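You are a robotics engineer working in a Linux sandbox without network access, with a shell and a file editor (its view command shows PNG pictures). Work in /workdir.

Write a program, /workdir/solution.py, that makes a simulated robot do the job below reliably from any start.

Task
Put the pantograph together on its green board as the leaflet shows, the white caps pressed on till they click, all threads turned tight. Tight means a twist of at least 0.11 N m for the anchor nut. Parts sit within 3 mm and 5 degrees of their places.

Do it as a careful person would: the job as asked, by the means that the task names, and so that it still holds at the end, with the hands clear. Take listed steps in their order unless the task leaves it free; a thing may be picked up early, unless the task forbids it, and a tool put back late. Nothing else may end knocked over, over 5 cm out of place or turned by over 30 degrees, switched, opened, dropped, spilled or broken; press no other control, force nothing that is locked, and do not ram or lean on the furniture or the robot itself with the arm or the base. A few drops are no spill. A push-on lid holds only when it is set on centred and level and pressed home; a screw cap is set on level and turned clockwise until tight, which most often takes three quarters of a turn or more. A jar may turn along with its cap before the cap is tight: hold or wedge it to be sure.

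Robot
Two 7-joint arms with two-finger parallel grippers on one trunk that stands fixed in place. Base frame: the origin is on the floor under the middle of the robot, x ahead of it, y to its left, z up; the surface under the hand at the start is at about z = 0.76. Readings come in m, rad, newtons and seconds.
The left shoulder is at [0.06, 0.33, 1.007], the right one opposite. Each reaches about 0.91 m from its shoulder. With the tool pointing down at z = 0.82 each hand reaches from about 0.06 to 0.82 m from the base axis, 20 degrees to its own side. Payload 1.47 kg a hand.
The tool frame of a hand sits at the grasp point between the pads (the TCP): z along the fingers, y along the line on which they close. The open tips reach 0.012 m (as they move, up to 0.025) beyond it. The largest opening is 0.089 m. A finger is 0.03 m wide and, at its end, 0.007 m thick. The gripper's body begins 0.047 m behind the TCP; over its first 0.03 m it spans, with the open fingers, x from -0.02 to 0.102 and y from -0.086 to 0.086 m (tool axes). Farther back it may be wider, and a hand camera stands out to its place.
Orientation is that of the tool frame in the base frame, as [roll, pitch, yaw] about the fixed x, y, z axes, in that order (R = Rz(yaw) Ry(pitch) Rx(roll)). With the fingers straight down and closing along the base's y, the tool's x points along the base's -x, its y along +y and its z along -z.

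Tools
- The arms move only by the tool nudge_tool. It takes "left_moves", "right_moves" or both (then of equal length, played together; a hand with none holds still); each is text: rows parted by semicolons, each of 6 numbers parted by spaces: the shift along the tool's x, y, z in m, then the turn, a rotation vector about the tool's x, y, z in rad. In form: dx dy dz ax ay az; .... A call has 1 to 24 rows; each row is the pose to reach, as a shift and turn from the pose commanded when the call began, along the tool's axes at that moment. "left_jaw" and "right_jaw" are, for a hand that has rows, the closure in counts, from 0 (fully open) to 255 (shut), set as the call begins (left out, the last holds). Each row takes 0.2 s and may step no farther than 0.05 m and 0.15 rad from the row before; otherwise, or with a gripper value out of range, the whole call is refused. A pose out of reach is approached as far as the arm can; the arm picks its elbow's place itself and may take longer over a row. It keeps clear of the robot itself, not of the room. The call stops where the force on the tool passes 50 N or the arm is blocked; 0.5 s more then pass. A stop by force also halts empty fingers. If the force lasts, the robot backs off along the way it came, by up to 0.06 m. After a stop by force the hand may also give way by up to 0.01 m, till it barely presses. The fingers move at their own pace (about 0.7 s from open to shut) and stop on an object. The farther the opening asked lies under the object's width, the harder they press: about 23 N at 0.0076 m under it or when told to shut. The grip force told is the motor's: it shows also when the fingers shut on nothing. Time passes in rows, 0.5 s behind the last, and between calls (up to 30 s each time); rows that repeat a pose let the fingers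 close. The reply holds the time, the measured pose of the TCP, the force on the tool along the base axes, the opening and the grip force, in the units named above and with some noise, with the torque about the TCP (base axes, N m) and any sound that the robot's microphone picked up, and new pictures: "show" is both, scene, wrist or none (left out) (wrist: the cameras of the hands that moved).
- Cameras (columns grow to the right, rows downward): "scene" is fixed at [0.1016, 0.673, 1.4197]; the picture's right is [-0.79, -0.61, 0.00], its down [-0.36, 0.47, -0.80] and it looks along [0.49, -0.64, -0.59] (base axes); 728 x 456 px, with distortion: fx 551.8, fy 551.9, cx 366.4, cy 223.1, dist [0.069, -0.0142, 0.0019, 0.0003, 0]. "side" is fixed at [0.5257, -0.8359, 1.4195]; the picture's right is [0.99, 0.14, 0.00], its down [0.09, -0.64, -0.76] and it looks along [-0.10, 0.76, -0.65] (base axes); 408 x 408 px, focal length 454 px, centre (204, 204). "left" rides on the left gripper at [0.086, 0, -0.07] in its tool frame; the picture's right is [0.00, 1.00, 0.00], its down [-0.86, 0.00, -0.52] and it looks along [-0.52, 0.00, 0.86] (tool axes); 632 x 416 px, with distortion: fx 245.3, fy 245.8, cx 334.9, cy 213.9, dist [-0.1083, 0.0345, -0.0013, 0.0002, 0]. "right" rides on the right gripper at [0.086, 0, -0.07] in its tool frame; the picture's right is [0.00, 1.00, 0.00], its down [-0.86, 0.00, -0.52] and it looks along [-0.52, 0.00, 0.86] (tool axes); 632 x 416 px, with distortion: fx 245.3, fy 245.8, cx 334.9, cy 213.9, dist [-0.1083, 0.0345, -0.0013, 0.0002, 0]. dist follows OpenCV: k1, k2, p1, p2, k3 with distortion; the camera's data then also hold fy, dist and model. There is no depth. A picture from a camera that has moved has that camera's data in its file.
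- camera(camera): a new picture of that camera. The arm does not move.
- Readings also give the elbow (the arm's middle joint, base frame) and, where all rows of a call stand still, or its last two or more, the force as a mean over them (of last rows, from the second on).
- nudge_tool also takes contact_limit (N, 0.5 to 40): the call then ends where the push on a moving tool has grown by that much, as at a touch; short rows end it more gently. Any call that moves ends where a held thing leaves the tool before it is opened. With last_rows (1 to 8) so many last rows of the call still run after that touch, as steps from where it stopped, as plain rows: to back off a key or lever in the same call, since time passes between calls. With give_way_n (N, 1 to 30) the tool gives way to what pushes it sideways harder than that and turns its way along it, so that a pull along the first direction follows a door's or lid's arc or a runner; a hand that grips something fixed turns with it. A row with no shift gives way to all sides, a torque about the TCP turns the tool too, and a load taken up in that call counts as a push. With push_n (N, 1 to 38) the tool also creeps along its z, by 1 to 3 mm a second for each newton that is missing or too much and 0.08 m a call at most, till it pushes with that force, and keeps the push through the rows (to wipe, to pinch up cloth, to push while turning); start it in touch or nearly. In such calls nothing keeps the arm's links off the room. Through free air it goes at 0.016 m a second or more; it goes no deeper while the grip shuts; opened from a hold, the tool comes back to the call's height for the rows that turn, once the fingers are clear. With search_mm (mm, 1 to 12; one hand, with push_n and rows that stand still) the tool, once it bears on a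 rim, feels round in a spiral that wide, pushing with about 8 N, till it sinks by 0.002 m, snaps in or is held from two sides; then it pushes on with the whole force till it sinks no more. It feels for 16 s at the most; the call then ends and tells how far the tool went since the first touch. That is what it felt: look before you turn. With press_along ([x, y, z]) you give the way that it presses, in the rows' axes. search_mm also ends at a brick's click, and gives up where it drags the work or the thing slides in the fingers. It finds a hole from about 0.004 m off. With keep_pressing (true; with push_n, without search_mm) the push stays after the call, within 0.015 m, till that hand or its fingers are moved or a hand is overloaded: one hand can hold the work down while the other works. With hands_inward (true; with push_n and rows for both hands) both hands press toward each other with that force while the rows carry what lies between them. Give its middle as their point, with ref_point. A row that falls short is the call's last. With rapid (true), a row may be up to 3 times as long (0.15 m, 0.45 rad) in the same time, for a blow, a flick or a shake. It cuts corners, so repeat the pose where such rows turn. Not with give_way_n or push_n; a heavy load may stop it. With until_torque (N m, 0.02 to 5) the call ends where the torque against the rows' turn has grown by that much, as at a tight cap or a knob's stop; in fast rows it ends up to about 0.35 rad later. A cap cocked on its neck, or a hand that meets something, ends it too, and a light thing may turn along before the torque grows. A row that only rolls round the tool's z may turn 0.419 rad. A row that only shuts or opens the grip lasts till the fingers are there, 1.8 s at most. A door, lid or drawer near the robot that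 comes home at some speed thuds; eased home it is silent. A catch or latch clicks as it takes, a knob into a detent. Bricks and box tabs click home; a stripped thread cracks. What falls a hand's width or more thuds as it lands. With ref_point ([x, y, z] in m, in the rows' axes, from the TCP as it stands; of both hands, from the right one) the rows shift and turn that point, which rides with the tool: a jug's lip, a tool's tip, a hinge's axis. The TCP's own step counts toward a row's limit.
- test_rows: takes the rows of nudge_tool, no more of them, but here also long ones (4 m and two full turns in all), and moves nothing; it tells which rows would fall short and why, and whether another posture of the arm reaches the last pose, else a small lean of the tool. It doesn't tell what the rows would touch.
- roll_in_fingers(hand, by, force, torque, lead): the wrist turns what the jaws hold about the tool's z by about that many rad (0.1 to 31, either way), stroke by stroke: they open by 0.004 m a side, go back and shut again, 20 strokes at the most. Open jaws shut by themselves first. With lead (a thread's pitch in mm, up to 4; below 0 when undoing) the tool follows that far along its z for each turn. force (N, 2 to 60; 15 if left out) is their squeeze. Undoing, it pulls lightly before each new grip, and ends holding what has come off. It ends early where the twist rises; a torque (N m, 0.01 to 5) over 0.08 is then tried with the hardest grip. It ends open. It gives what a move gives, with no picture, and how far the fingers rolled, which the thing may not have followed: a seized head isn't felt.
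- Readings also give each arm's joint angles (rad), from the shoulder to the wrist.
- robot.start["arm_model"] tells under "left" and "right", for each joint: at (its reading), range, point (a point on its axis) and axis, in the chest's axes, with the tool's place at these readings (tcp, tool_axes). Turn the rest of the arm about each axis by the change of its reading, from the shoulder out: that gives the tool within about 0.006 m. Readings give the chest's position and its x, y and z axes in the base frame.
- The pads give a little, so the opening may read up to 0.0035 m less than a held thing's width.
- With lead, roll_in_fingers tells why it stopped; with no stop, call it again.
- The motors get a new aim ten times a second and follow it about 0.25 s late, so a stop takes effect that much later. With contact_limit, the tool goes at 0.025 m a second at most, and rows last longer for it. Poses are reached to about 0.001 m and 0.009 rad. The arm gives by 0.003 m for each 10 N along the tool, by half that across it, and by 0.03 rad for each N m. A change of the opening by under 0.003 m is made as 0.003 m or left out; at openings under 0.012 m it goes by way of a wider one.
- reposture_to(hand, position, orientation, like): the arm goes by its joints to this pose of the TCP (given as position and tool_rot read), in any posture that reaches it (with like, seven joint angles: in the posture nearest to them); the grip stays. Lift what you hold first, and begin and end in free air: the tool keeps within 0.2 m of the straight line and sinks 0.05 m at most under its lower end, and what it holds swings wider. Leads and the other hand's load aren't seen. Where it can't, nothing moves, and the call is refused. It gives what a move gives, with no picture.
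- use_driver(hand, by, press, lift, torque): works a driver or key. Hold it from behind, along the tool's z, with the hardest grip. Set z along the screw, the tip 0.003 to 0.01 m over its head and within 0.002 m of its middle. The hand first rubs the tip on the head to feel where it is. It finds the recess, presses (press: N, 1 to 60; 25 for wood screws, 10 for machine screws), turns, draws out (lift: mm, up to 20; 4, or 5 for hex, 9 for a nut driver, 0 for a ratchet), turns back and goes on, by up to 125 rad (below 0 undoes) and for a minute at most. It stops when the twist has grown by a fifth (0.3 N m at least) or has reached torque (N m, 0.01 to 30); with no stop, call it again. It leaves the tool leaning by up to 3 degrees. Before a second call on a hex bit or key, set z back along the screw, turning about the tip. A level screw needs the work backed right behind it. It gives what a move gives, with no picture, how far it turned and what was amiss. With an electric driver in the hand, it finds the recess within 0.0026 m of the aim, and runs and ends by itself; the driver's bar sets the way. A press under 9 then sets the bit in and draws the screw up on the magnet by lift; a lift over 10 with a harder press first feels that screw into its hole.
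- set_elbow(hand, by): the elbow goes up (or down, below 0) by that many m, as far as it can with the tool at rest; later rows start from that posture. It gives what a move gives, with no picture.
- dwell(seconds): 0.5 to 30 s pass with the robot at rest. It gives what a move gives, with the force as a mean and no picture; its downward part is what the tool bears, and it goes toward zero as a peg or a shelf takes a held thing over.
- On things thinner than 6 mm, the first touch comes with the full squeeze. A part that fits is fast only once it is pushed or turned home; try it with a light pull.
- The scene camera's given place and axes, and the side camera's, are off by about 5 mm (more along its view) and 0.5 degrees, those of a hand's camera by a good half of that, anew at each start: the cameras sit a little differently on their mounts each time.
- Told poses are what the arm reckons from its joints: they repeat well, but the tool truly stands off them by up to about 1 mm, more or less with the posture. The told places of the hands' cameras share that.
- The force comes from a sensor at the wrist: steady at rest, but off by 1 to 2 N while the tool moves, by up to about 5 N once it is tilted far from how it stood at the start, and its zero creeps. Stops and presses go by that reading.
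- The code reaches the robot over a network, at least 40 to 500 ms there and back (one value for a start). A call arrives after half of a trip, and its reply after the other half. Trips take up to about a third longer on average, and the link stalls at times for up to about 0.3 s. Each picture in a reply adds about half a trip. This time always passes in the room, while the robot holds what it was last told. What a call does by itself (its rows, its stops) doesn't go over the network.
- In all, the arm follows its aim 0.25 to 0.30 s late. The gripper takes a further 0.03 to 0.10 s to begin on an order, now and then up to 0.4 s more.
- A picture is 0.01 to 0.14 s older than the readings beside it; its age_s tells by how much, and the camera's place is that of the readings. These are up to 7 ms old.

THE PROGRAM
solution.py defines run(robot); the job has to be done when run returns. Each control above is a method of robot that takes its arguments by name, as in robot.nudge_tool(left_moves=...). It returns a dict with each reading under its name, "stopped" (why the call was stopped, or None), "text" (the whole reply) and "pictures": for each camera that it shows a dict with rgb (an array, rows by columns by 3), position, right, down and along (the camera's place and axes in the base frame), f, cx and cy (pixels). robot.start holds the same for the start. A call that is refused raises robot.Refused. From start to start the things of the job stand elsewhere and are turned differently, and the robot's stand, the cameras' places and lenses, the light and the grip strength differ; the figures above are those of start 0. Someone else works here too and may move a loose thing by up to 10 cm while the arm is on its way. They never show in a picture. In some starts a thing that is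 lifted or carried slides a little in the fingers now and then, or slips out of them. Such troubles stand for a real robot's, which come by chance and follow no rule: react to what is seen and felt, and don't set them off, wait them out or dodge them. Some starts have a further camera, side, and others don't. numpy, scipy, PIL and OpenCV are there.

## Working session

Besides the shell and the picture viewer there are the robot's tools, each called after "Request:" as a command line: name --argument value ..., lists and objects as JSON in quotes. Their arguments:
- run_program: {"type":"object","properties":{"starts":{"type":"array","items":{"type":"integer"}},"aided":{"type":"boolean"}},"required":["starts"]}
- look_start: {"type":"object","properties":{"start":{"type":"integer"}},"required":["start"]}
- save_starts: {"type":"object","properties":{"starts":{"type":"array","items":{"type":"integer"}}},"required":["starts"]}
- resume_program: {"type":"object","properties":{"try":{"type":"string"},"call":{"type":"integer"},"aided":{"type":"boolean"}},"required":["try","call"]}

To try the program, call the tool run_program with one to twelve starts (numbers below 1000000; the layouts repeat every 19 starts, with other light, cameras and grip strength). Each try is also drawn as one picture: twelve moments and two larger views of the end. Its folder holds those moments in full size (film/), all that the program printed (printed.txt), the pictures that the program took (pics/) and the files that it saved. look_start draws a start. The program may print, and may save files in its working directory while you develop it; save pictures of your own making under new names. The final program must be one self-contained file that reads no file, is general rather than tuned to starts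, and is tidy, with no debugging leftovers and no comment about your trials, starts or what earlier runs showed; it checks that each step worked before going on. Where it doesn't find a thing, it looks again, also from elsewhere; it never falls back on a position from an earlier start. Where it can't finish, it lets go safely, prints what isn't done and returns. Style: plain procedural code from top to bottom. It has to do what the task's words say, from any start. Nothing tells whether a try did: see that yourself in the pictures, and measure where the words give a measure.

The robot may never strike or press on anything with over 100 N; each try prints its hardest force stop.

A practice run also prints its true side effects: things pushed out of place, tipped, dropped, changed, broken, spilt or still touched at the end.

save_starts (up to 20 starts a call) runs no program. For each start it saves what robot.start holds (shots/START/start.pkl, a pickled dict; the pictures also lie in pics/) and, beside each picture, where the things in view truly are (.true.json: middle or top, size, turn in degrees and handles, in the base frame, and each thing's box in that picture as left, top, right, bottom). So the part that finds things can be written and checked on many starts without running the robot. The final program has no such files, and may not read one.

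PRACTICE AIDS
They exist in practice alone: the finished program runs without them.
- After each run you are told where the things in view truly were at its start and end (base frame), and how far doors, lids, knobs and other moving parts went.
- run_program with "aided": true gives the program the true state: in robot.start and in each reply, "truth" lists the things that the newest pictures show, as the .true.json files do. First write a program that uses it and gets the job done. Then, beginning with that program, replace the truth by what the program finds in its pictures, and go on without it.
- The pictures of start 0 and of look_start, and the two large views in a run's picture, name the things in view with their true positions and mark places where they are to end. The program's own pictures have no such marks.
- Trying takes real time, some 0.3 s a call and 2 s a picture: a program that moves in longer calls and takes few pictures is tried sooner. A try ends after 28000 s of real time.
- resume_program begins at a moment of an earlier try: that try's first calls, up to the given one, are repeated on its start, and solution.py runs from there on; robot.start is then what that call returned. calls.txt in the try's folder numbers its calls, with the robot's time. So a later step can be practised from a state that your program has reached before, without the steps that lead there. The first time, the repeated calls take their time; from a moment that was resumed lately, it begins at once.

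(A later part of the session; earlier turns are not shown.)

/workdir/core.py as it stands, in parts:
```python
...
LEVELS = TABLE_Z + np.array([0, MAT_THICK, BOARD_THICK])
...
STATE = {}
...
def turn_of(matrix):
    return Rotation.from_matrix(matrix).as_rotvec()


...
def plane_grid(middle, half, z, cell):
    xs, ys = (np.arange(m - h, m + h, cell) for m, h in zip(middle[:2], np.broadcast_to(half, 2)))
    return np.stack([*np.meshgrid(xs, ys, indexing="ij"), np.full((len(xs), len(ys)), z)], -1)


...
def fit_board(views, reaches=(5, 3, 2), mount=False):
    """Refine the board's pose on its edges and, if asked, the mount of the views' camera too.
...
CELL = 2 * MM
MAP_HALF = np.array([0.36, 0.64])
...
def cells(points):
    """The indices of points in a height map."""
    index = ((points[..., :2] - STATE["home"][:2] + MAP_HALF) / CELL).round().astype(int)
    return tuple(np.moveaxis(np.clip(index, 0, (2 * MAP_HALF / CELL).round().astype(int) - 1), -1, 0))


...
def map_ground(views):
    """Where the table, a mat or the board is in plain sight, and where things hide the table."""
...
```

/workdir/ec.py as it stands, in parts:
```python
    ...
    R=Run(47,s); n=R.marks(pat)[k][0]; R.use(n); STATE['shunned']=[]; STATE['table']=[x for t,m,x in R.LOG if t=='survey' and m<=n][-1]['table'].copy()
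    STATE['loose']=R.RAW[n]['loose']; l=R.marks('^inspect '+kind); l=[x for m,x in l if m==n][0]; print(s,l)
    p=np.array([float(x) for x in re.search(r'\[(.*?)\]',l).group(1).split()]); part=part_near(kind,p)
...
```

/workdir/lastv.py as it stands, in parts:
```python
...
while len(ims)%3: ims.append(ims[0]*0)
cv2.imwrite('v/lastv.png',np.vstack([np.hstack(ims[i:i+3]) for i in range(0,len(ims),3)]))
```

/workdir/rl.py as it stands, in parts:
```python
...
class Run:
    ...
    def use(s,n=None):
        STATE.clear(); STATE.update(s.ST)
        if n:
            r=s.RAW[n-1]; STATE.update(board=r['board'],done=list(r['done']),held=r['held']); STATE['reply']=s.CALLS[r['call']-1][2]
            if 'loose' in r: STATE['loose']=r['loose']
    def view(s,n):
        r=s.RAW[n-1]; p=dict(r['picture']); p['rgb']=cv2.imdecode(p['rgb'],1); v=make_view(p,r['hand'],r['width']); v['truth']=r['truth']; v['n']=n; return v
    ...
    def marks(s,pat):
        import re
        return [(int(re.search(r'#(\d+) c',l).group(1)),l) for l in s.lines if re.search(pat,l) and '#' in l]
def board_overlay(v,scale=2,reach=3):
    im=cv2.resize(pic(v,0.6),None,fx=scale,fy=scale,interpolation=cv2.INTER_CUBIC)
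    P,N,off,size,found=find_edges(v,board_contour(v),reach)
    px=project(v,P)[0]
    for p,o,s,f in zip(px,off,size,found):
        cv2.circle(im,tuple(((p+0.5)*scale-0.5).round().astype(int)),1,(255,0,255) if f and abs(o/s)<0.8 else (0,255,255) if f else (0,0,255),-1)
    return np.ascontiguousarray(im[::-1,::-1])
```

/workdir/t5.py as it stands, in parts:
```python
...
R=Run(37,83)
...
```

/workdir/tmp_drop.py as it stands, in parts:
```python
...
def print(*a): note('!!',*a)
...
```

Request:
run_program --starts '[216,217,218,219,220,221,222,223]' --aided true

```text
start 216: the program ran to its end; ended at 1514 s after 393 calls; force stops 0; side effects: none; picture: runs/049_start216/film.png
truly, at the start (base frame, m): setting board middle [0.575, -0.071, 0.778], turned -92.0 degrees; pivot foot middle [0.442, -0.366, 0.782], turned 56.0 degrees; pivot foot middle [0.53, -0.439, 0.782], turned -178.0 degrees; pivot foot middle [0.489, -0.41, 0.782], turned -178.0 degrees; tracer foot middle [0.639, -0.483, 0.778], turned -79.0 degrees; long arm middle [0.575, 0.285, 0.776], turned 0.0 degrees; long arm middle [0.575, 0.235, 0.776], turned 0.0 degrees; short arm middle [0.575, 0.185, 0.776], turned 0.0 degrees; short arm middle [0.575, 0.135, 0.776], turned 0.0 degrees; lead holder middle [0.59, -0.307, 0.773], turned 27.0 degrees; ring weight middle [0.54, -0.35, 0.771], turned 107.0 degrees; pivot cap middle [0.55, -0.306, 0.772], turned -108.0 degrees; pivot cap middle [0.722, -0.346, 0.766], turned -56.0 degrees; pivot cap middle [0.689, -0.478, 0.769], turned 67.0 degrees; pivot cap middle [0.629, -0.279, 0.772], turned 32.0 degrees; anchor nut middle [0.663, -0.373, 0.772], turned 58.0 degrees
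truly, at the end (base frame, m): setting board middle [0.575, -0.07, 0.778], turned -92.0 degrees; pivot foot middle [0.581, -0.006, 0.783], turned 90.0 degrees; pivot foot middle [0.576, -0.135, 0.783], turned -144.0 degrees; pivot foot middle [0.658, -0.073, 0.783], turned 25.0 degrees; tracer foot middle [0.499, -0.068, 0.783], turned -18.0 degrees; long arm middle [0.577, -0.135, 0.789], turned 37.0 degrees; long arm middle [0.581, -0.006, 0.783], turned -41.0 degrees; short arm middle [0.538, -0.102, 0.783], turned -41.0 degrees; short arm middle [0.556, 0.016, 0.788], turned -20.0 degrees; lead holder middle [0.59, -0.307, 0.773], turned 27.0 degrees; ring weight middle [0.54, -0.35, 0.771], turned 107.0 degrees; pivot cap middle [0.55, -0.306, 0.772], turned -108.0 degrees; pivot cap middle [0.722, -0.346, 0.766], turned -56.0 degrees; pivot cap middle [0.689, -0.478, 0.769], turned 67.0 degrees; pivot cap middle [0.629, -0.279, 0.772], turned 32.0 degrees; anchor nut middle [0.663, -0.373, 0.772], turned 58.0 degrees
gave up arm 4

start 217: the program ran to its end; ended at 1177 s after 301 calls; force stops 0; side effects: none; picture: runs/049_start217/film.png
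truly, at the start (base frame, m): setting board middle [0.529, -0.083, 0.778], turned -89.0 degrees; pivot foot middle [0.625, -0.328, 0.782], turned -15.0 degrees; pivot foot middle [0.404, -0.366, 0.782], turned 94.0 degrees; pivot foot middle [0.672, -0.286, 0.778], turned 113.0 degrees; tracer foot middle [0.566, -0.46, 0.782], turned -136.0 degrees; long arm middle [0.519, 0.286, 0.776], turned -1.0 degrees; long arm middle [0.519, 0.236, 0.776], turned -1.0 degrees; short arm middle [0.518, 0.186, 0.776], turned -1.0 degrees; short arm middle [0.517, 0.136, 0.776], turned -1.0 degrees; lead holder middle [0.475, -0.393, 0.773], turned 151.0 degrees; ring weight middle [0.619, -0.423, 0.771], turned -34.0 degrees; pivot cap middle [0.404, -0.404, 0.772], turned -128.0 degrees; pivot cap middle [0.48, -0.427, 0.772], turned -74.0 degrees; pivot cap middle [0.411, -0.312, 0.772], turned -10.0 degrees; pivot cap middle [0.645, -0.364, 0.772], turned 95.0 degrees; anchor nut middle [0.383, -0.258, 0.766], turned -68.0 degrees
truly, at the end (base frame, m): setting board middle [0.529, -0.083, 0.778], turned -89.0 degrees; pivot foot middle [0.533, -0.148, 0.783], turned 38.0 degrees; pivot foot middle [0.612, -0.081, 0.783], turned -65.0 degrees; pivot foot middle [0.53, -0.018, 0.783], turned 110.0 degrees; tracer foot middle [0.451, -0.085, 0.783], turned -95.0 degrees; long arm middle [0.521, 0.152, 0.772], turned -7.0 degrees; long arm middle [0.531, -0.018, 0.783], turned -38.0 degrees; short arm middle [0.517, 0.168, 0.771], turned -7.0 degrees; short arm middle [0.515, 0.127, 0.774], turned -8.0 degrees; lead holder middle [0.482, -0.397, 0.773], turned 151.0 degrees; ring weight middle [0.619, -0.423, 0.771], turned -34.0 degrees; pivot cap middle [0.404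, -0.404, 0.772], turned -128.0 degrees; pivot cap middle [0.48, -0.427, 0.772], turned -74.0 degrees; pivot cap middle [0.411, -0.312, 0.772], turned -10.0 degrees; pivot cap middle [0.645, -0.364, 0.772], turned 95.0 degrees; anchor nut middle [0.383, -0.258, 0.766], turned -68.0 degrees
gave up arm 2

start 218: the program ran to its end; ended at 1191 s after 328 calls; force stops 0; side effects: none; picture: runs/049_start218/film.png
truly, at the start (base frame, m): setting board middle [0.48, 0.067, 0.778], turned -88.0 degrees; pivot foot middle [0.33, -0.246, 0.779], turned 146.0 degrees; pivot foot middle [0.579, -0.123, 0.782], turned -177.0 degrees; pivot foot middle [0.387, -0.138, 0.782], turned 54.0 degrees; tracer foot middle [0.437, -0.137, 0.782], turned -72.0 degrees; long arm middle [0.468, 0.434, 0.776], turned 4.0 degrees; long arm middle [0.472, 0.384, 0.776], turned 4.0 degrees; short arm middle [0.475, 0.335, 0.776], turned 4.0 degrees; short arm middle [0.479, 0.285, 0.776], turned 4.0 degrees; lead holder middle [0.482, -0.271, 0.773], turned -84.0 degrees; ring weight middle [0.33, -0.19, 0.769], turned 53.0 degrees; pivot cap middle [0.505, -0.331, 0.769], turned -5.0 degrees; pivot cap middle [0.417, -0.26, 0.772], turned 25.0 degrees; pivot cap middle [0.343, -0.138, 0.772], turned -18.0 degrees; pivot cap middle [0.377, -0.292, 0.772], turned -151.0 degrees; anchor nut middle [0.438, -0.184, 0.772], turned 42.0 degrees
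truly, at the end (base frame, m): setting board middle [0.48, 0.067, 0.778], turned -88.0 degrees; pivot foot middle [0.481, 0.133, 0.783], turned 175.0 degrees; pivot foot middle [0.484, 0.002, 0.783], turned -138.0 degrees; pivot foot middle [0.562, 0.07, 0.783], turned -174.0 degrees; tracer foot middle [0.403, 0.065, 0.783], turned -68.0 degrees; long arm middle [0.481, 0.132, 0.783], turned -38.0 degrees; long arm middle [0.484, 0.002, 0.789], turned 41.0 degrees; short arm middle [0.442, 0.099, 0.788], turned 41.0 degrees; short arm middle [0.444, 0.034, 0.783], turned -38.0 degrees; lead holder middle [0.482, -0.271, 0.773], turned -84.0 degrees; ring weight middle [0.33, -0.19, 0.769], turned 53.0 degrees; pivot cap middle [0.505, -0.331, 0.769], turned -5.0 degrees; pivot cap middle [0.417, -0.26, 0.772], turned 25.0 degrees; pivot cap middle [0.343, -0.138, 0.772], turned -18.0 degrees; pivot cap middle [0.377, -0.292, 0.772], turned -151.0 degrees; anchor nut middle [0.438, -0.184, 0.772], turned 42.0 degrees

start 219: the program ran to its end; ended at 2241 s after 687 calls; force stops 0; side effects: none; picture: runs/049_start219/film.png
truly, at the start (base frame, m): setting board middle [0.466, 0.069, 0.778], turned -93.0 degrees; pivot foot middle [0.511, -0.259, 0.782], turned -129.0 degrees; pivot foot middle [0.518, -0.303, 0.782], turned 37.0 degrees; pivot foot middle [0.378, -0.246, 0.782], turned -153.0 degrees; tracer foot middle [0.574, -0.333, 0.778], turned 85.0 degrees; long arm middle [0.46, 0.439, 0.776], turned 2.0 degrees; long arm middle [0.462, 0.389, 0.776], turned 2.0 degrees; short arm middle [0.464, 0.339, 0.776], turned 2.0 degrees; short arm middle [0.466, 0.289, 0.776], turned 2.0 degrees; lead holder middle [0.431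, -0.192, 0.773], turned -161.0 degrees; ring weight middle [0.443, -0.236, 0.771], turned 149.0 degrees; pivot cap middle [0.588, -0.283, 0.772], turned 175.0 degrees; pivot cap middle [0.328, -0.283, 0.769], turned -79.0 degrees; pivot cap middle [0.586, -0.201, 0.772], turned 41.0 degrees; pivot cap middle [0.444, -0.333, 0.766], turned -132.0 degrees; anchor nut middle [0.331, -0.31, 0.767], turned 104.0 degrees
truly, at the end (base frame, m): setting board middle [0.466, 0.07, 0.778], turned -93.0 degrees; pivot foot middle [0.549, 0.065, 0.783], turned 7.0 degrees; pivot foot middle [0.472, 0.134, 0.783], turned 131.0 degrees; pivot foot middle [0.466, 0.005, 0.783], turned -148.0 degrees; tracer foot middle [0.389, 0.073, 0.783], turned 32.0 degrees; long arm middle [0.472, 0.134, 0.783], turned -42.0 degrees; long arm middle [0.469, 0.195, 0.774], turned -34.0 degrees; short arm middle [0.428, 0.038, 0.783], turned -41.0 degrees; short arm middle [0.456, 0.203, 0.779], turned -34.0 degrees; lead holder middle [0.438, -0.19, 0.773], turned -161.0 degrees; ring weight middle [0.443, -0.236, 0.771], turned 149.0 degrees; pivot cap middle [0.588, -0.283, 0.772], turned 175.0 degrees; pivot cap middle [0.328, -0.283, 0.769], turned -79.0 degrees; pivot cap middle [0.586, -0.201, 0.772], turned 41.0 degrees; pivot cap middle [0.444, -0.333, 0.766], turned -132.0 degrees; anchor nut middle [0.331, -0.31, 0.767], turned 104.0 degrees
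gave up arm 3

start 220: the program ran to its end; ended at 1416 s after 390 calls; force stops 0; side effects: none; picture: runs/049_start220/film.png
truly, at the start (base frame, m): setting board middle [0.518, -0.022, 0.778], turned -88.0 degrees; pivot foot middle [0.568, -0.401, 0.782], turned -158.0 degrees; pivot foot middle [0.478, -0.21, 0.779], turned -54.0 degrees; pivot foot middle [0.616, -0.316, 0.782], turned -105.0 degrees; tracer foot middle [0.45, -0.434, 0.778], turned -115.0 degrees; long arm middle [0.516, 0.351, 0.776], turned 0.0 degrees; long arm middle [0.516, 0.301, 0.776], turned 0.0 degrees; short arm middle [0.516, 0.251, 0.776], turned 0.0 degrees; short arm middle [0.516, 0.201, 0.776], turned 0.0 degrees; lead holder middle [0.405, -0.386, 0.773], turned -143.0 degrees; ring weight middle [0.477, -0.357, 0.771], turned -80.0 degrees; pivot cap middle [0.41, -0.252, 0.772], turned -45.0 degrees; pivot cap middle [0.64, -0.426, 0.77], turned -70.0 degrees; pivot cap middle [0.376, -0.327, 0.769], turned -87.0 degrees; pivot cap middle [0.483, -0.292, 0.772], turned 2.0 degrees; anchor nut middle [0.519, -0.415, 0.772], turned 148.0 degrees
truly, at the end (base frame, m): setting board middle [0.517, -0.022, 0.778], turned -88.0 degrees; pivot foot middle [0.6, -0.019, 0.783], turned 3.0 degrees; pivot foot middle [0.523, -0.086, 0.783], turned -26.0 degrees; pivot foot middle [0.518, 0.043, 0.783], turned -63.0 degrees; tracer foot middle [0.44, -0.025, 0.783], turned 22.0 degrees; long arm middle [0.518, 0.043, 0.783], turned -37.0 degrees; long arm middle [0.51, 0.156, 0.762], turned -3.0 degrees; short arm middle [0.482, -0.055, 0.783], turned -37.0 degrees; short arm middle [0.516, 0.199, 0.776], turned -3.0 degrees; lead holder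 middle [0.405, -0.386, 0.773], turned -143.0 degrees; ring weight middle [0.477, -0.357, 0.771], turned -80.0 degrees; pivot cap middle [0.41, -0.252, 0.772], turned -45.0 degrees; pivot cap middle [0.64, -0.426, 0.77], turned -70.0 degrees; pivot cap middle [0.376, -0.327, 0.769], turned -87.0 degrees; pivot cap middle [0.483, -0.292, 0.772], turned 2.0 degrees; anchor nut middle [0.519, -0.415, 0.772], turned 148.0 degrees
gave up arm 3

start 221: the program ran to its end; ended at 1529 s after 429 calls; force stops 0; side effects: none; picture: runs/049_start221/film.png
truly, at the start (base frame, m): setting board middle [0.443, 0.029, 0.778], turned -90.0 degrees; pivot foot middle [0.388, -0.245, 0.782], turned 125.0 degrees; pivot foot middle [0.531, -0.258, 0.782], turned -70.0 degrees; pivot foot middle [0.414, -0.297, 0.782], turned -96.0 degrees; tracer foot middle [0.589, -0.394, 0.771], turned 6.0 degrees; long arm middle [0.454, 0.393, 0.776], turned 3.0 degrees; long arm middle [0.457, 0.343, 0.776], turned 3.0 degrees; short arm middle [0.46, 0.293, 0.776], turned 3.0 degrees; short arm middle [0.463, 0.244, 0.776], turned 3.0 degrees; lead holder middle [0.618, -0.158, 0.767], turned -76.0 degrees; ring weight middle [0.419, -0.367, 0.771], turned 31.0 degrees; pivot cap middle [0.371, -0.31, 0.772], turned 96.0 degrees; pivot cap middle [0.33, -0.336, 0.766], turned 122.0 degrees; pivot cap middle [0.573, -0.274, 0.772], turned -76.0 degrees; pivot cap middle [0.523, -0.301, 0.772], turned 161.0 degrees; anchor nut middle [0.474, -0.243, 0.772], turned 64.0 degrees
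truly, at the end (base frame, m): setting board middle [0.443, 0.029, 0.778], turned -90.0 degrees; pivot foot middle [0.526, 0.028, 0.783], turned -127.0 degrees; pivot foot middle [0.446, 0.094, 0.783], turned 44.0 degrees; pivot foot middle [0.446, -0.037, 0.783], turned 163.0 degrees; tracer foot middle [0.366, 0.029, 0.783], turned -43.0 degrees; long arm middle [0.446, -0.037, 0.789], turned 39.0 degrees; long arm middle [0.446, 0.094, 0.783], turned -39.0 degrees; short arm middle [0.407, 0.062, 0.788], turned 39.0 degrees; short arm middle [0.407, -0.004, 0.783], turned -40.0 degrees; lead holder middle [0.618, -0.158, 0.767], turned -76.0 degrees; ring weight middle [0.419, -0.367, 0.771], turned 31.0 degrees; pivot cap middle [0.371, -0.31, 0.772], turned 96.0 degrees; pivot cap middle [0.33, -0.336, 0.766], turned 122.0 degrees; pivot cap middle [0.573, -0.274, 0.772], turned -76.0 degrees; pivot cap middle [0.523, -0.301, 0.772], turned 161.0 degrees; anchor nut middle [0.474, -0.243, 0.772], turned 64.0 degrees

start 222: the program ran to its end; ended at 1929 s after 479 calls; force stops 0; side effects: none; picture: runs/049_start222/film.png
truly, at the start (base frame, m): setting board middle [0.661, 0.071, 0.778], turned -86.0 degrees; pivot foot middle [0.763, -0.175, 0.782], turned 14.0 degrees; pivot foot middle [0.55, -0.195, 0.782], turned 122.0 degrees; pivot foot middle [0.678, -0.294, 0.782], turned -15.0 degrees; tracer foot middle [0.809, -0.162, 0.782], turned -108.0 degrees; long arm middle [0.677, 0.441, 0.776], turned -3.0 degrees; long arm middle [0.674, 0.391, 0.776], turned -3.0 degrees; short arm middle [0.671, 0.341, 0.776], turned -3.0 degrees; short arm middle [0.669, 0.291, 0.776], turned -3.0 degrees; lead holder middle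 [0.528, -0.145, 0.767], turned -16.0 degrees; ring weight middle [0.63, -0.134, 0.771], turned -73.0 degrees; pivot cap middle [0.757, -0.262, 0.772], turned -72.0 degrees; pivot cap middle [0.641, -0.2, 0.772], turned -18.0 degrees; pivot cap middle [0.541, -0.259, 0.772], turned 163.0 degrees; pivot cap middle [0.633, -0.242, 0.772], turned 96.0 degrees; anchor nut middle [0.717, -0.202, 0.772], turned -131.0 degrees
truly, at the end (base frame, m): setting board middle [0.661, 0.071, 0.778], turned -86.0 degrees; pivot foot middle [0.744, 0.078, 0.783], turned 43.0 degrees; pivot foot middle [0.669, 0.007, 0.783], turned 138.0 degrees; pivot foot middle [0.659, 0.136, 0.783], turned 33.0 degrees; tracer foot middle [0.584, 0.065, 0.783], turned -106.0 degrees; long arm middle [0.659, 0.136, 0.783], turned -35.0 degrees; long arm middle [0.67, 0.007, 0.789], turned 44.0 degrees; short arm middle [0.627, 0.036, 0.783], turned -35.0 degrees; short arm middle [0.653, 0.162, 0.779], turned -34.0 degrees; lead holder middle [0.528, -0.145, 0.767], turned -16.0 degrees; ring weight middle [0.63, -0.134, 0.771], turned -73.0 degrees; pivot cap middle [0.757, -0.262, 0.772], turned -72.0 degrees; pivot cap middle [0.641, -0.2, 0.772], turned -18.0 degrees; pivot cap middle [0.541, -0.259, 0.772], turned 163.0 degrees; pivot cap middle [0.633, -0.242, 0.772], turned 96.0 degrees; anchor nut middle [0.717, -0.202, 0.772], turned -131.0 degrees
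gave up arm 4

start 223: the program ran to its end; ended at 2408 s after 637 calls; force stops 0; side effects: none; picture: runs/049_start223/film.png
truly, at the start (base frame, m): setting board middle [0.68, 0.12, 0.778], turned -90.0 degrees; pivot foot middle [0.714, -0.125, 0.782], turned 162.0 degrees; pivot foot middle [0.632, -0.199, 0.782], turned -40.0 degrees; pivot foot middle [0.723, -0.214, 0.782], turned -63.0 degrees; tracer foot middle [0.785, -0.284, 0.778], turned -90.0 degrees; long arm middle [0.675, 0.491, 0.776], turned 1.0 degrees; long arm middle [0.676, 0.441, 0.776], turned 1.0 degrees; short arm middle [0.676, 0.391, 0.776], turned 1.0 degrees; short arm middle [0.677, 0.341, 0.776], turned 1.0 degrees; lead holder middle [0.718, -0.179, 0.773], turned -106.0 degrees; ring weight middle [0.658, -0.281, 0.769], turned -97.0 degrees; pivot cap middle [0.789, -0.092, 0.772], turned 142.0 degrees; pivot cap middle [0.542, -0.21, 0.772], turned -161.0 degrees; pivot cap middle [0.669, -0.131, 0.772], turned 164.0 degrees; pivot cap middle [0.641, -0.093, 0.772], turned 159.0 degrees; anchor nut middle [0.541, -0.075, 0.772], turned 7.0 degrees
truly, at the end (base frame, m): setting board middle [0.71, 0.129, 0.778], turned -90.0 degrees; pivot foot middle [0.713, 0.194, 0.783], turned -157.0 degrees; pivot foot middle [0.793, 0.129, 0.783], turned 4.0 degrees; pivot foot middle [0.713, 0.064, 0.783], turned -38.0 degrees; tracer foot middle [0.633, 0.129, 0.783], turned -22.0 degrees; long arm middle [0.712, 0.194, 0.783], turned -39.0 degrees; long arm middle [0.713, 0.065, 0.789], turned 39.0 degrees; short arm middle [0.673, 0.162, 0.788], turned 39.0 degrees; short arm middle [0.673, 0.097, 0.783], turned -39.0 degrees; lead holder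 middle [0.718, -0.178, 0.773], turned -106.0 degrees; ring weight middle [0.658, -0.282, 0.769], turned -97.0 degrees; pivot cap middle [0.789, -0.092, 0.772], turned 142.0 degrees; pivot cap middle [0.542, -0.21, 0.772], turned -161.0 degrees; pivot cap middle [0.669, -0.131, 0.772], turned 164.0 degrees; pivot cap middle [0.641, -0.093, 0.772], turned 159.0 degrees; anchor nut middle [0.541, -0.075, 0.772], turned 7.0 degrees
```

```bash
cd /workdir; for s in 216 217 219 220 222 223; do echo "== $s"; grep -h "DROP\|^!!\|SET DOWN" runs/049_start$s/notes.txt | cut -c1-110 | awk '{k=$0; sub(/ #.*/,"",k); if(k!=p)print; p=k}' | tail -12; done
```

```text
== 216
!! foot tracer: a tracer is not where it was seen #65 c96
DROP arm 1 11 15 [604.8 20.2 854.7] #96 c142
!! arm 1: a part slipped out of the left hand #96 c143
DROP arm 2 7 14 [557.0 16.7 845.9] #130 c190
!! arm 2: a part slipped out of the left hand #130 c191
DROP arm 3 5 22 [599.0 211.9 850.3] #164 c244
!! arm 3: a part slipped out of the left hand #164 c245
!! arm 4: no short is in sight #209 c308
!! arm 4: there is no way to look closely at a part #274 c389
!! GAVE UP arm 4 #274 c390
!! Not done: arm 4, cap left, cap top, cap right, cap tracer, nut, holder, ring. #274 c393
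!! cpu 192 wall 1034 sim 1513.40 pictures 274 calls 393 #274 c393
== 217
SET DOWN foot left right 0.69 [-5.0 0.0 21.9] 20.00 [0.604 -0.208 0.779] 0.00 0.00 #35 c48
DROP arm 1 6 16 [492.0 191.6 844.2] #82 c136
!! arm 1: a part slipped out of the left hand #82 c137
!! arm 2: there is no way to take a short as it lies #114 c180
!! GAVE UP arm 2 #209 c299
!! Not done: arm 2, arm 3, arm 4, cap left, cap top, cap right, cap tracer, nut, holder, ring. #209 c301
!! cpu 169 wall 828 sim 1177.10 pictures 209 calls 301 #209 c301
== 219
SET DOWN foot tracer right 1.02 [5.0 0.0 21.9] -20.00 [0.54 -0.284 0.773] 0.00 0.00 #65 c99
DROP arm 1 11 16 [495.6 179.7 852.2] #82 c134
!! arm 1: a part slipped out of the left hand #82 c135
DROP arm 2 6 15 [451.8 196.5 842.8] #116 c184
!! arm 2: a part slipped out of the left hand #116 c185
!! arm 3: something is in the way beside a long #149 c233
DROP arm 3 1 13 [492.8 175.7 837.9] #173 c268
!! arm 3: a part slipped out of the right hand #173 c269
!! arm 3: the long would not go on #214 c367
!! GAVE UP arm 3 #337 c684
!! Not done: arm 3, arm 4, cap left, cap top, cap right, cap tracer, nut, holder, ring. #337 c687
!! cpu 186 wall 1530 sim 2240.90 pictures 337 calls 687 #337 c687
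== 220
SET DOWN foot right left 0.61 [0.0 0.0 20.4] -10.00 [0.476 -0.116 0.779] 0.00 0.74 #55 c85
SET DOWN foot tracer right 0.60 [0.0 0.0 20.4] 5.00 [0.56 -0.384 0.773] 0.00 0.00 #70 c118
DROP arm 1 7 16 [545.1 185.9 846.7] #87 c153
!! arm 1: a part slipped out of the left hand #87 c154
DROP arm 2 14 17 [483.0 -32.1 853.6] #121 c200
!! arm 2: a part slipped out of the left hand #121 c201
!! arm 3: the right hand was stopped: stopped in row 6 (right hand): the held thing left the tool; the command
!! arm 3: there is no way to take a long as it lies #176 c279
!! GAVE UP arm 3 #264 c388
!! Not done: arm 3, arm 4, cap left, cap top, cap right, cap tracer, nut, holder, ring. #264 c390
!! cpu 192 wall 1005 sim 1415.70 pictures 264 calls 390 #264 c390
== 222
DROP arm 1 8 14 [636.4 248.6 850.6] #125 c190
!! arm 1: a part slipped out of the left hand #125 c191
!! arm 1: the board has moved #144 c215
DROP arm 2 8 15 [646.5 152.1 845.8] #178 c265
!! arm 2: a part slipped out of the left hand #178 c266
SET DOWN arm 3 left 1.16 [0.0 0.0 19.1] 0.00 [0.568 0.364 0.774] 28.65 4.54 #210 c309
DROP arm 3 4 13 [637.7 260.8 849.4] #212 c314
!! arm 3: a part slipped out of the left hand #212 c315
!! arm 4: there is no way to take a short as it lies #241 c358
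!! GAVE UP arm 4 #336 c477
!! Not done: arm 4, cap left, cap top, cap right, cap tracer, nut, holder, ring. #336 c479
!! cpu 304 wall 1297 sim 1929.20 pictures 336 calls 479 #336 c479
== 223
!! arm 1: a part slipped out of the left hand #203 c348
DROP arm 2 8 16 [674.4 245.0 845.0] #237 c399
!! arm 2: a part slipped out of the left hand #237 c400
SET DOWN arm 2 left 5.69 [-55.0 0.0 23.0] 0.00 [0.64 0.184 0.774] 0.00 0.20 #259 c426
DROP arm 3 2 15 [662.1 315.7 861.2] #276 c459
!! arm 3: a part slipped out of the left hand #276 c460
SET DOWN arm 3 left 1.40 [30.0 0.0 19.1] 0.00 [0.568 0.416 0.774] 28.65 4.54 #298 c488
!! arm 4: no short is in sight #326 c531
DROP arm 4 8 12 [652.4 171.5 863.9] #379 c596
!! arm 4: a part slipped out of the left hand #379 c597
!! Not done: cap left, cap top, cap right, cap tracer, nut, holder, ring. #408 c637
!! cpu 393 wall 1644 sim 2408.10 pictures 408 calls 637 #408 c637
```

```bash
cd /workdir && cat > lastv2.py <<'E'
import sys
from rl import *
ims=[]
for a in sys.argv[2:]:
    s,n=a.split(':'); R=Run(int(sys.argv[1]),int(s))
    m=[k for k,l in R.marks('^inspect')]
    n=int(n) if n else m[-1]-1
    r=R.RAW[n-1]; im=cv2.imdecode(r['picture']['rgb'],1)[:,:,::-1].copy()
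    cv2.putText(im,f'{s} #{n}',(5,20),0,0.7,(255,255,255),2); ims.append(cv2.resize(im,(506,333)))
while len(ims)%3: ims.append(ims[0]*0)
cv2.imwrite('v/lastv.png',np.vstack([np.hstack(ims[i:i+3]) for i in range(0,len(ims),3)]))
E
python3 lastv2.py 49 216: 217: 219: 220: 222:
```

```text
(no output)
```

View /workdir/v/lastv.png

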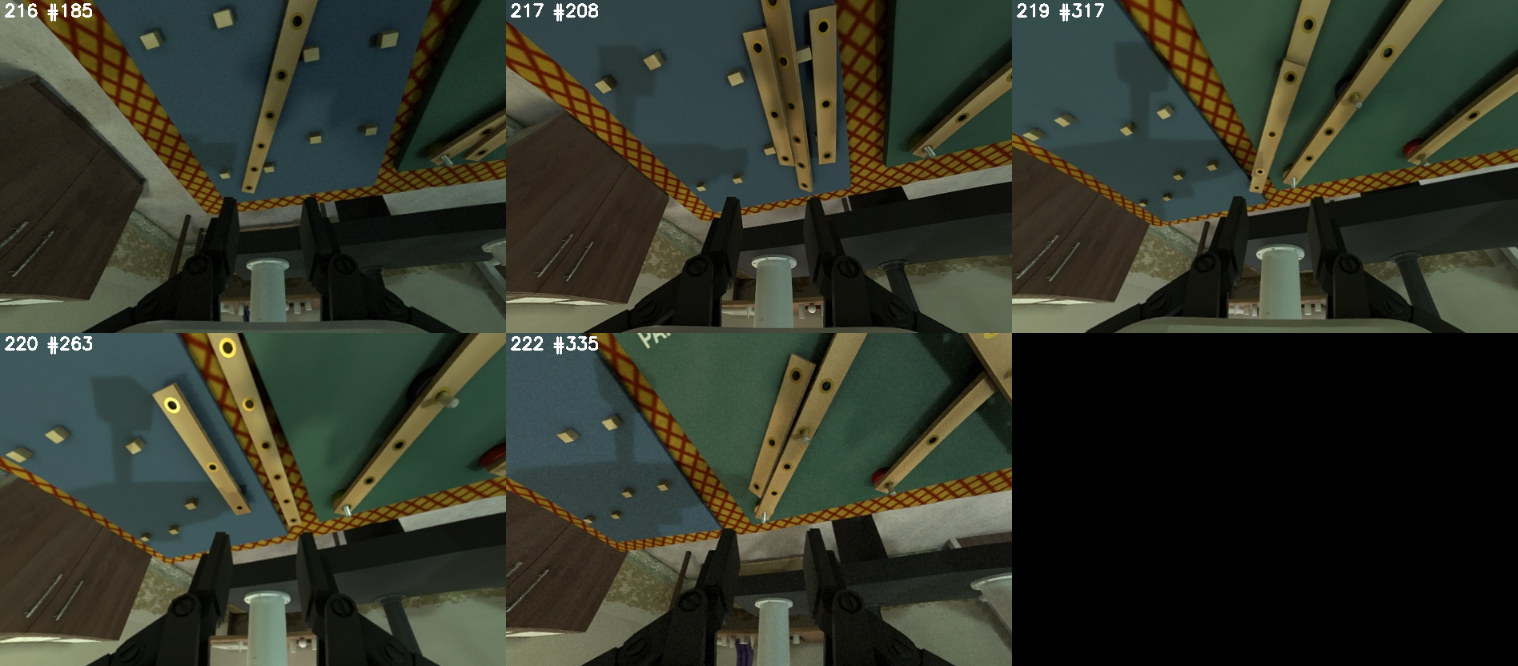

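```bash
cd /workdir && grep -n "survey board\|^!!\|DROP" runs/049_start223/notes.txt | cut -c1-120 | head -12; echo; grep -A12 "DROP arm 2" runs/049_start216/notes.txt | cut -c1-220 | grep -v blobs; sed -n '/no short is in sight/,$p' runs/049_start216/notes.txt | grep "  arm\|inspect\|^!!" | cut -c1-150 | head; echo; sed -n '/DROP arm 2/,/DROP arm 3/p' runs/049_start219/notes.txt | grep -v "blobs\|^   board\|found" | cut -c1-150 | head -40
```

```text
4:survey board 0.93 [0.71 0.128 0.772] #40 c53
26:survey board 0.95 [0.71 0.128 0.772] #66 c89
65:!! foot top: the board has moved #93 c146
66:survey board 0.96 [0.71 0.128 0.772] #109 c173
83:!! foot top: the board has moved #118 c190
84:survey board 0.93 [0.71 0.128 0.772] #134 c218
103:!! foot top: the board has moved #144 c237
104:survey board 0.98 [0.71 0.128 0.772] #160 c262
161:DROP arm 1 7 14 [665.4 326.9 857.8] #203 c347
162:!! arm 1: a part slipped out of the left hand #203 c348
163:survey board 0.94 [0.71 0.128 0.772] #219 c369
191:DROP arm 2 8 16 [674.4 245.0 845.0] #237 c399

DROP arm 2 7 14 [557.0 16.7 845.9] #130 c190
!! arm 2: a part slipped out of the left hand #130 c191
survey board 0.78 [0.575 -0.07 0.772] #146 c213
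  arm long [0.576 0.285 0.777] 0.61 0.85 #146 c213
  arm short [0.576 0.185 0.777] 0.69 0.89 #146 c213
  arm short [0.781 0.052 0.767] 0.40 0.29 #146 c213
  found [[short [0.576 0.185 0.777] 1.57 1] [long [0.576 0.285 0.777] 1.46 0] [cap [0.55 -0.306 0.773] 1.21 0] [cap [0.629 -0.279 0.773] 1.18 0] [cap [0.722 -0.345 0.767] 1.13 0] [ring [0.54 -0.35 0.771] 1.09 2] [nut [0.
   board 0.49 [1.0 -0.9 -0.3] [0.2 1.3 -0.3] #149 c218
check arm 2 [[-0.2 -0.4 -3.7] [0.9 0.9 -0.8]] 1.73 0.18 0.00 #149 c218
inspect short 0.90 [0.576 0.184 0.777] 0.52 [0.17 0.17 0.17] #152 c221
!! arm 4: no short is in sight #209 c308
  arm short [0.788 0.051 0.765] 0.45 0.31 #225 c326
  arm short [0.778 0.055 0.772] 0.42 0.26 #241 c349
!! arm 4: no short is in sight #241 c349
  arm short [0.768 0.047 0.779] 0.35 0.16 #257 c367
  arm short [0.804 0.058 0.766] 0.46 0.55 #273 c388
!! arm 4: there is no way to look closely at a part #274 c389
!! GAVE UP arm 4 #274 c390
!! Not done: arm 4, cap left, cap top, cap right, cap tracer, nut, holder, ring. #274 c393
!! cpu 192 wall 1034 sim 1513.40 pictures 274 calls 393 #274 c393

DROP arm 2 6 15 [451.8 196.5 842.8] #116 c184
!! arm 2: a part slipped out of the left hand #116 c185
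survey board 0.77 [0.466 0.068 0.773] #132 c205
  arm long [0.469 0.194 0.775] 0.55 0.58 #132 c205
  arm short [0.464 0.338 0.778] 0.63 0.85 #132 c205
  arm short [0.674 0.243 0.782] 0.24 0.17 #132 c205
check arm 2 [[0.6 -0.2 -4.0] [0.7 0.2 2.7]] 3.63 0.17 0.00 #135 c209
inspect short 0.92 [0.464 0.338 0.777] 0.40 [0.17 0.17 0.17] #138 c215
PLAN arm 2 left 0.00 [0.0 0.0 19.5] -0.11 -41.85 -0.00 837.40 #138 c215
hover short [-0.6 -0.2 -0.1] 0.94 #139 c216
gripped short [-0.2 0.2 0.3] 0.84 16.00 28.0 #140 c218
   in hand [0.4 0.0 -0.5] [-0.1 -0.1 1.4] 0.81 #141 c220
   in hand [0.2 0.0 -0.2] [-0.3 2.2 -0.3] 0.87 #142 c221
   touch [0.2 0.0 0.5] [0.3 0.0 0.2] #142 c222
check arm 2 [[0.3 -0.3 0.1] [0.4 -0.2 0.1]] 0.64 0.82 0.85 #145 c227
inspect long 0.58 [0.469 0.194 0.775] 0.50 [0.17 0.17 0.17] #148 c231
PLAN arm 3 left 0.63 [-30.0 0.0 23.0] -0.02 36.40 0.00 892.50 #148 c231
hover long [-0.2 0.2 0.1] 0.68 #149 c232
!! arm 3: something is in the way beside a long #149 c233
survey board 0.76 [0.465 0.069 0.772] #165 c251
  arm long [0.468 0.193 0.775] 0.56 0.46 #165 c251
  arm short [0.679 0.23 0.777] 0.30 0.21 #165 c251
check arm 3 [[0.3 -0.9 5.2] [-0.2 -0.3 1.3]] 1.95 0.11 0.09 #168 c255
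inspect long 0.52 [0.468 0.193 0.775] 0.48 [0.17 0.17 0.17] #171 c261
PLAN arm 3 right 0.64 [-30.0 0.0 23.0] 0.01 36.43 0.00 1012.90 #171 c261
hover long [-0.4 -0.7 -0.2] 0.62 #172 c264
gripped long [-0.4 -0.1 1.6] 0.56 16.00 28.2 #173 c266
DROP arm 3 1 13 [492.8 175.7 837.9] #173 c268
```

```bash
cd /workdir && cat > gapw.py <<'E'
from rl import *
for s in range(216,224):
    R=Run(49,s); t,n,x=[l for l in R.LOG if l[0]=='survey'][0]; STATE['board']=x['board']; T=x['table']
    grid=plane_grid(STATE['home'],MAP_HALF-1e-6,0,CELL); m=np.abs(T-LEVELS[1])<1e-4
    lab,k=ndimage.label(m); out=[]
    for i in range(1,k+1):
        if (lab==i).sum()<2000: continue
        p=(grid[lab==i]-x['board'][0]*[1,1,0])[:,:2]*1000; out.append((np.percentile(p[:,0],[0.5,99.5]).round().tolist(),np.percentile(p[:,1],[0.5,99.5]).round().tolist()))
    views=[R.view(k) for k in range(n-15,n+1)]; R.use(n); STATE['board']=x['board']; g,th=map_ground(views)
    j=cells(x['board'][0]+[0,0.175,0])[1]; col=np.flatnonzero((g|th)[:,j]); print(s,out,'edge',round((grid[col[0],j,0]-x['board'][0][0])*1000))
E
python3 gapw.py
```

```text
216 [([-133.0, 133.0], [-398.0, -200.0]), ([-131.0, 133.0], [180.0, 378.0])] edge -169
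217 [([-142.0, 122.0], [196.0, 394.0]), ([-136.0, 130.0], [-386.0, -188.0])] edge -174
218 [([-142.0, 128.0], [188.0, 394.0]), ([-140.0, 128.0], [-386.0, -190.0])] edge -178
219 [([-136.0, 130.0], [194.0, 394.0]), ([-124.0, 140.0], [-388.0, -190.0])] edge -162
220 [([-135.0, 129.0], [198.0, 396.0]), ([-125.0, 141.0], [-398.0, -200.0])] edge -165
221 [([-119.0, 147.0], [185.0, 389.0]), ([-101.0, 165.0], [-399.0, -201.0])] edge -141
222 [([-122.0, 146.0], [193.0, 395.0]), ([-118.0, 146.0], [-389.0, -193.0])] edge -156
223 [([-168.0, 98.0], [-400.0, -200.0]), ([-166.0, 98.0], [188.0, 386.0])] edge -204
```

```bash
cd /workdir && sed -n '56,66p;78,84p;98,104p;112,124p' runs/049_start223/notes.txt | grep -v "blobs\|found" | cut -c1-150; grep -B5 "board has moved" runs/049_start222/notes.txt | cut -c1-150; cat > x5.py <<'E'
from rl import *
ims=[]
for s,n in ((223,92),(223,93),(223,144),(222,144)):
    R=Run(49,s); R.use(n); v=R.view(n); ims.append(board_overlay(v,1))
cv2.imwrite('v/a.png',np.vstack([np.hstack(ims[:2]),np.hstack(ims[2:])]))
E
python3 x5.py; grep -h "^   board" runs/04[79]_start*/notes.txt | awk '{print $2}' | sort -n | awk '{a[NR]=$1}END{print NR,a[1],a[int(NR*0.005)],a[int(NR*0.01)],a[int(NR*0.02)],a[int(NR*0.05)],a[int(NR*0.5)]}'
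```

```text
gripped foot [-0.3 -0.0 1.3] 0.72 21.90 27.5 #86 c127
inspect foot 0.94 [0.576 -0.107 0.773] 2.19 [0.13 0.13 0.13] #89 c137
   level 0.81 #89 c137
PLAN foot top left 2.10 [9.5 0.0 25.9] -25.00 -165.00 0.07 546.70 #89 c137
hover foot [0.1 1.4 -0.2] 0.71 #90 c140
gripped foot [0.4 0.0 1.1] 0.71 21.90 27.9 #91 c142
   board 0.52 [2.5 2.1 -0.1] [-1.0 -0.2 -20.5] #92 c145
   in hand [-0.6 0.0 -0.5] [0.2 20.1 -0.3] 0.73 #92 c145
   board 0.43 [0.0 -0.1 -0.0] [-0.7 -0.3 1.6] #93 c146
!! foot top: the board has moved #93 c146
survey board 0.96 [0.71 0.128 0.772] #109 c173
   level 0.23 #115 c182
PLAN foot top left 2.87 [9.5 0.0 25.9] -25.00 -165.00 0.13 727.90 #115 c182
hover foot [0.4 0.9 -0.0] 0.63 #116 c185
gripped foot [-0.9 0.0 0.0] 0.63 21.60 27.9 #117 c187
   board 0.44 [1.8 1.6 -0.1] [-0.3 -1.4 -19.0] #118 c190
!! foot top: the board has moved #118 c190
survey board 0.93 [0.71 0.128 0.772] #134 c218
hover foot [-0.2 0.9 0.0] 0.61 #141 c231
gripped foot [-0.5 -0.0 0.6] 0.61 21.60 27.9 #142 c233
   board 0.47 [2.2 1.8 -0.1] [-0.9 -1.9 -20.1] #143 c236
   in hand [-0.2 0.0 -0.1] [0.2 20.1 -0.3] 0.76 #143 c236
   board 0.42 [0.2 0.0 0.1] [-0.7 -0.0 2.1] #144 c237
!! foot top: the board has moved #144 c237
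survey board 0.98 [0.71 0.128 0.772] #160 c262
   board 0.97 [-1.0 1.4 0.2] [4.5 -0.1 1.9] #163 c267
check foot top [[-0.4 -0.2 -8.7] [-0.4 -0.2 -8.7]] 4.71 0.39 0.00 #163 c267
inspect foot 0.95 [0.633 -0.199 0.773] 1.57 [0.13 0.13 0.15] #166 c272
   level 0.39 #166 c272
PLAN foot top left 1.67 [-9.5 0.0 25.9] 30.00 15.00 0.49 1086.60 #166 c272
hover foot [-0.2 1.5 0.1] 0.67 #167 c275
gripped foot [-0.2 0.0 -0.3] 0.67 21.60 27.7 #168 c277
   board 0.82 [0.2 0.1 -0.2] [-1.6 -0.4 0.4] #169 c279
   in hand [-0.2 0.0 -0.2] [-0.0 -11.7 0.2] 0.73 #169 c279
   board 0.83 [-0.1 -0.1 0.2] [0.1 0.0 0.2] #170 c280
   in hand [-0.2 0.0 -0.2] [-0.2 -13.0 0.2] 0.64 #170 c280
   touch [0.2 -0.1 3.9] [-0.1 0.2 0.6] #170 c281
  blobs grey 13 0 [1.23 1.15 1.13 1.09 1.02 0.59 0.59 0.53 0.52] #141 c211
  blobs red 1 0 [0.34] #141 c211
  blobs brass 16 15 [1.15 0.85 0.70 0.64 0.63 0.63] #141 c211
  found [[short [0.671 0.34 0.777] 1.55 0] [short [0.669 0.29 0.777] 1.54 0] [long [0.676 0.44 0.777] 1.46 0] [cap [0.54 -0.259 0.773] 1.23 2] [nut [0
   board 0.45 [1.2 0.3 -0.6] [1.6 2.4 2.8] #144 c215
!! arm 1: the board has moved #144 c215
735 0.42 0.44 0.46 0.51 0.64 0.84
```

View /workdir/v/a.png

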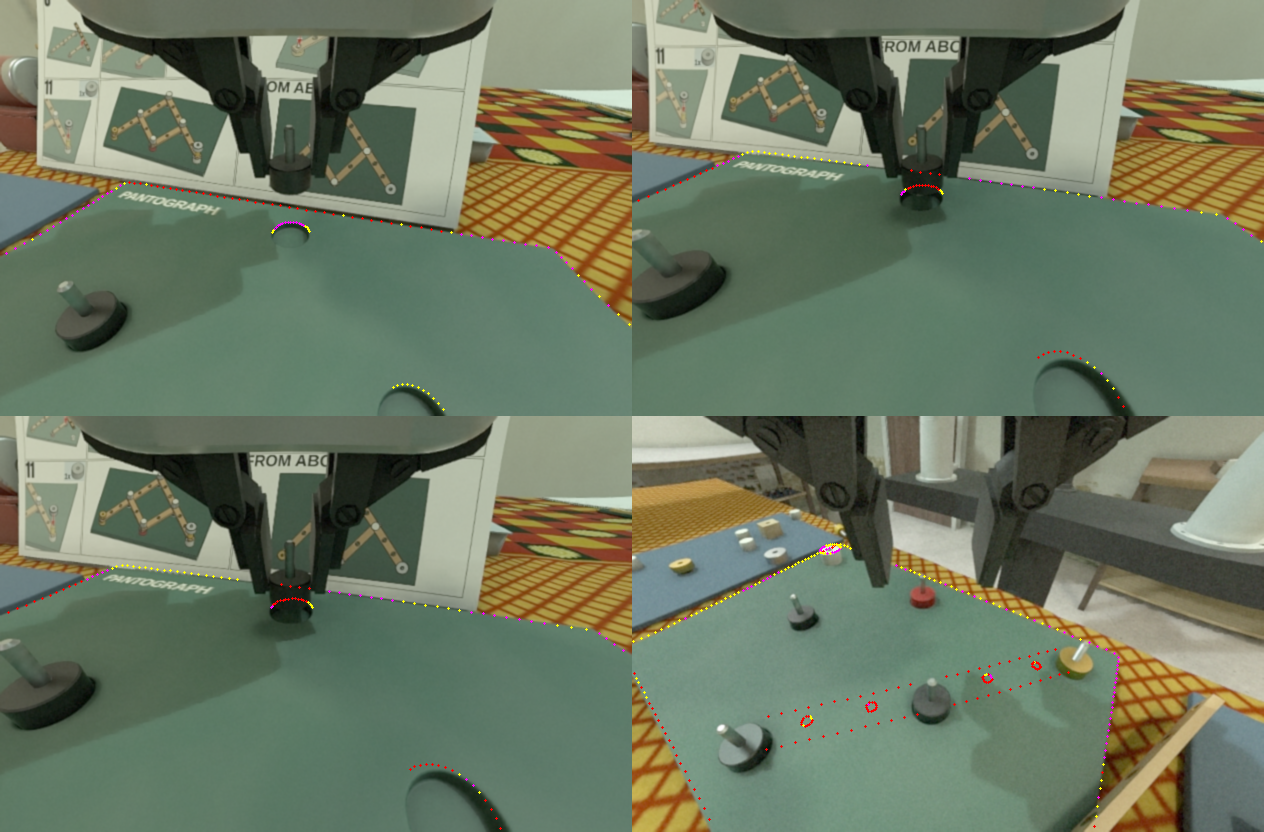

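```bash
cd /workdir && cat > x5.py <<'E'
from rl import *
R=Run(49,223)
for n in (92,118,143):
    for reaches in ((8,5,3,2),(5,3,2),(4,3,2),(3,2,2),(2,2,2)):
        R.use(n); v=R.view(n); b=STATE['board']; sh=fit_board([v],reaches)
        a=((STATE['board'][0]-b[0])*1000).round(1),(turn_of(STATE['board'][1]@b[1].T)*1000).round(1)
        s2=fit_board([v,R.view(n+1)],(4,3,2)) if n!=118 else 0
        print(n,reaches,round(sh,2),*a,'| then',round(s2,2),((STATE['board'][0]-b[0])*1000).round(1),(turn_of(STATE['board'][1]@b[1].T)*1000).round(1))
E
python3 x5.py; grep -h "^   board" runs/04[579]_start*/notes.txt | sed 's/[][]//g' | awk '{d=sqrt($3*$3+$4*$4); y=$8<0?-$8:$8; print d,y}' > /tmp/b.txt; for c in 1 2; do cut -d' ' -f$c /tmp/b.txt | sort -n | awk '{a[NR]=$1}END{print NR,a[int(NR*0.5)],a[int(NR*0.9)],a[int(NR*0.98)],a[int(NR*0.995)],a[NR]}'; done
```

```text
92 (8, 5, 3, 2) 0.52 [ 2.5  2.1 -0.1] [ -1.   -0.2 -20.5] | then 0.43 [ 2.5  2.  -0.2] [ -1.7  -0.5 -18.9]
92 (5, 3, 2) 0.71 [-0.8  0.4  0.1] [-1.   0.1  1.9] | then 0.53 [-0.7  0.4  0.1] [-1.  -0.8  0.8]
92 (4, 3, 2) 0.71 [-0.8  0.5  0. ] [-1.  -0.   2.1] | then 0.54 [-0.8  0.3  0.1] [-0.7 -0.7  1.5]
92 (3, 2, 2) 0.71 [-0.8  0.5  0. ] [-1. -0.  2.] | then 0.54 [-0.7  0.4  0.1] [-0.8 -0.8  0.9]
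92 (2, 2, 2) 0.71 [-0.8  0.5  0. ] [-0.9 -0.2  2.2] | then 0.53 [-0.7  0.3  0.1] [-0.9 -0.8  1.1]
118 (8, 5, 3, 2) 0.44 [ 1.8  1.6 -0.1] [ -0.3  -1.4 -19. ] | then 0 [ 1.8  1.6 -0.1] [ -0.3  -1.4 -19. ]
118 (5, 3, 2) 0.84 [-0.8  0.1  0.1] [-0.9 -0.4  4.3] | then 0 [-0.8  0.1  0.1] [-0.9 -0.4  4.3]
118 (4, 3, 2) 0.88 [-0.8  0.1  0. ] [-1.4 -0.5  4. ] | then 0 [-0.8  0.1  0. ] [-1.4 -0.5  4. ]
118 (3, 2, 2) 0.86 [-0.8  0.2  0.1] [-1.4 -0.4  3.8] | then 0 [-0.8  0.2  0.1] [-1.4 -0.4  3.8]
118 (2, 2, 2) 0.86 [-0.8  0.2  0.1] [-1.3 -0.4  3.6] | then 0 [-0.8  0.2  0.1] [-1.3 -0.4  3.6]
143 (8, 5, 3, 2) 0.47 [ 2.2  1.8 -0.1] [ -0.9  -1.9 -20.1] | then 0.42 [ 2.4  1.8 -0. ] [ -1.6  -1.9 -18.1]
143 (5, 3, 2) 0.86 [-1.   0.2  0.1] [-1.6 -0.7  4.3] | then 0.6 [-0.9 -0.   0.2] [-1.  -1.7  3.7]
143 (4, 3, 2) 0.86 [-1.   0.2  0.1] [-1.4 -0.6  4.4] | then 0.58 [-0.9  0.   0.2] [-1.3 -1.3  3.1]
143 (3, 2, 2) 0.84 [-1.   0.2  0.2] [-1.5 -0.4  4.5] | then 0.6 [-0.9  0.   0.2] [-1.1 -1.6  3.4]
143 (2, 2, 2) 0.85 [-1.   0.1  0.2] [-1.4 -0.5  4.4] | then 0.59 [-0.9 -0.   0.2] [-1.1 -1.8  3.6]
741 0.223607 1.3 1.92354 2.30217 3.26497
741 0.6 2.5 4.2 5.7 20.5
```

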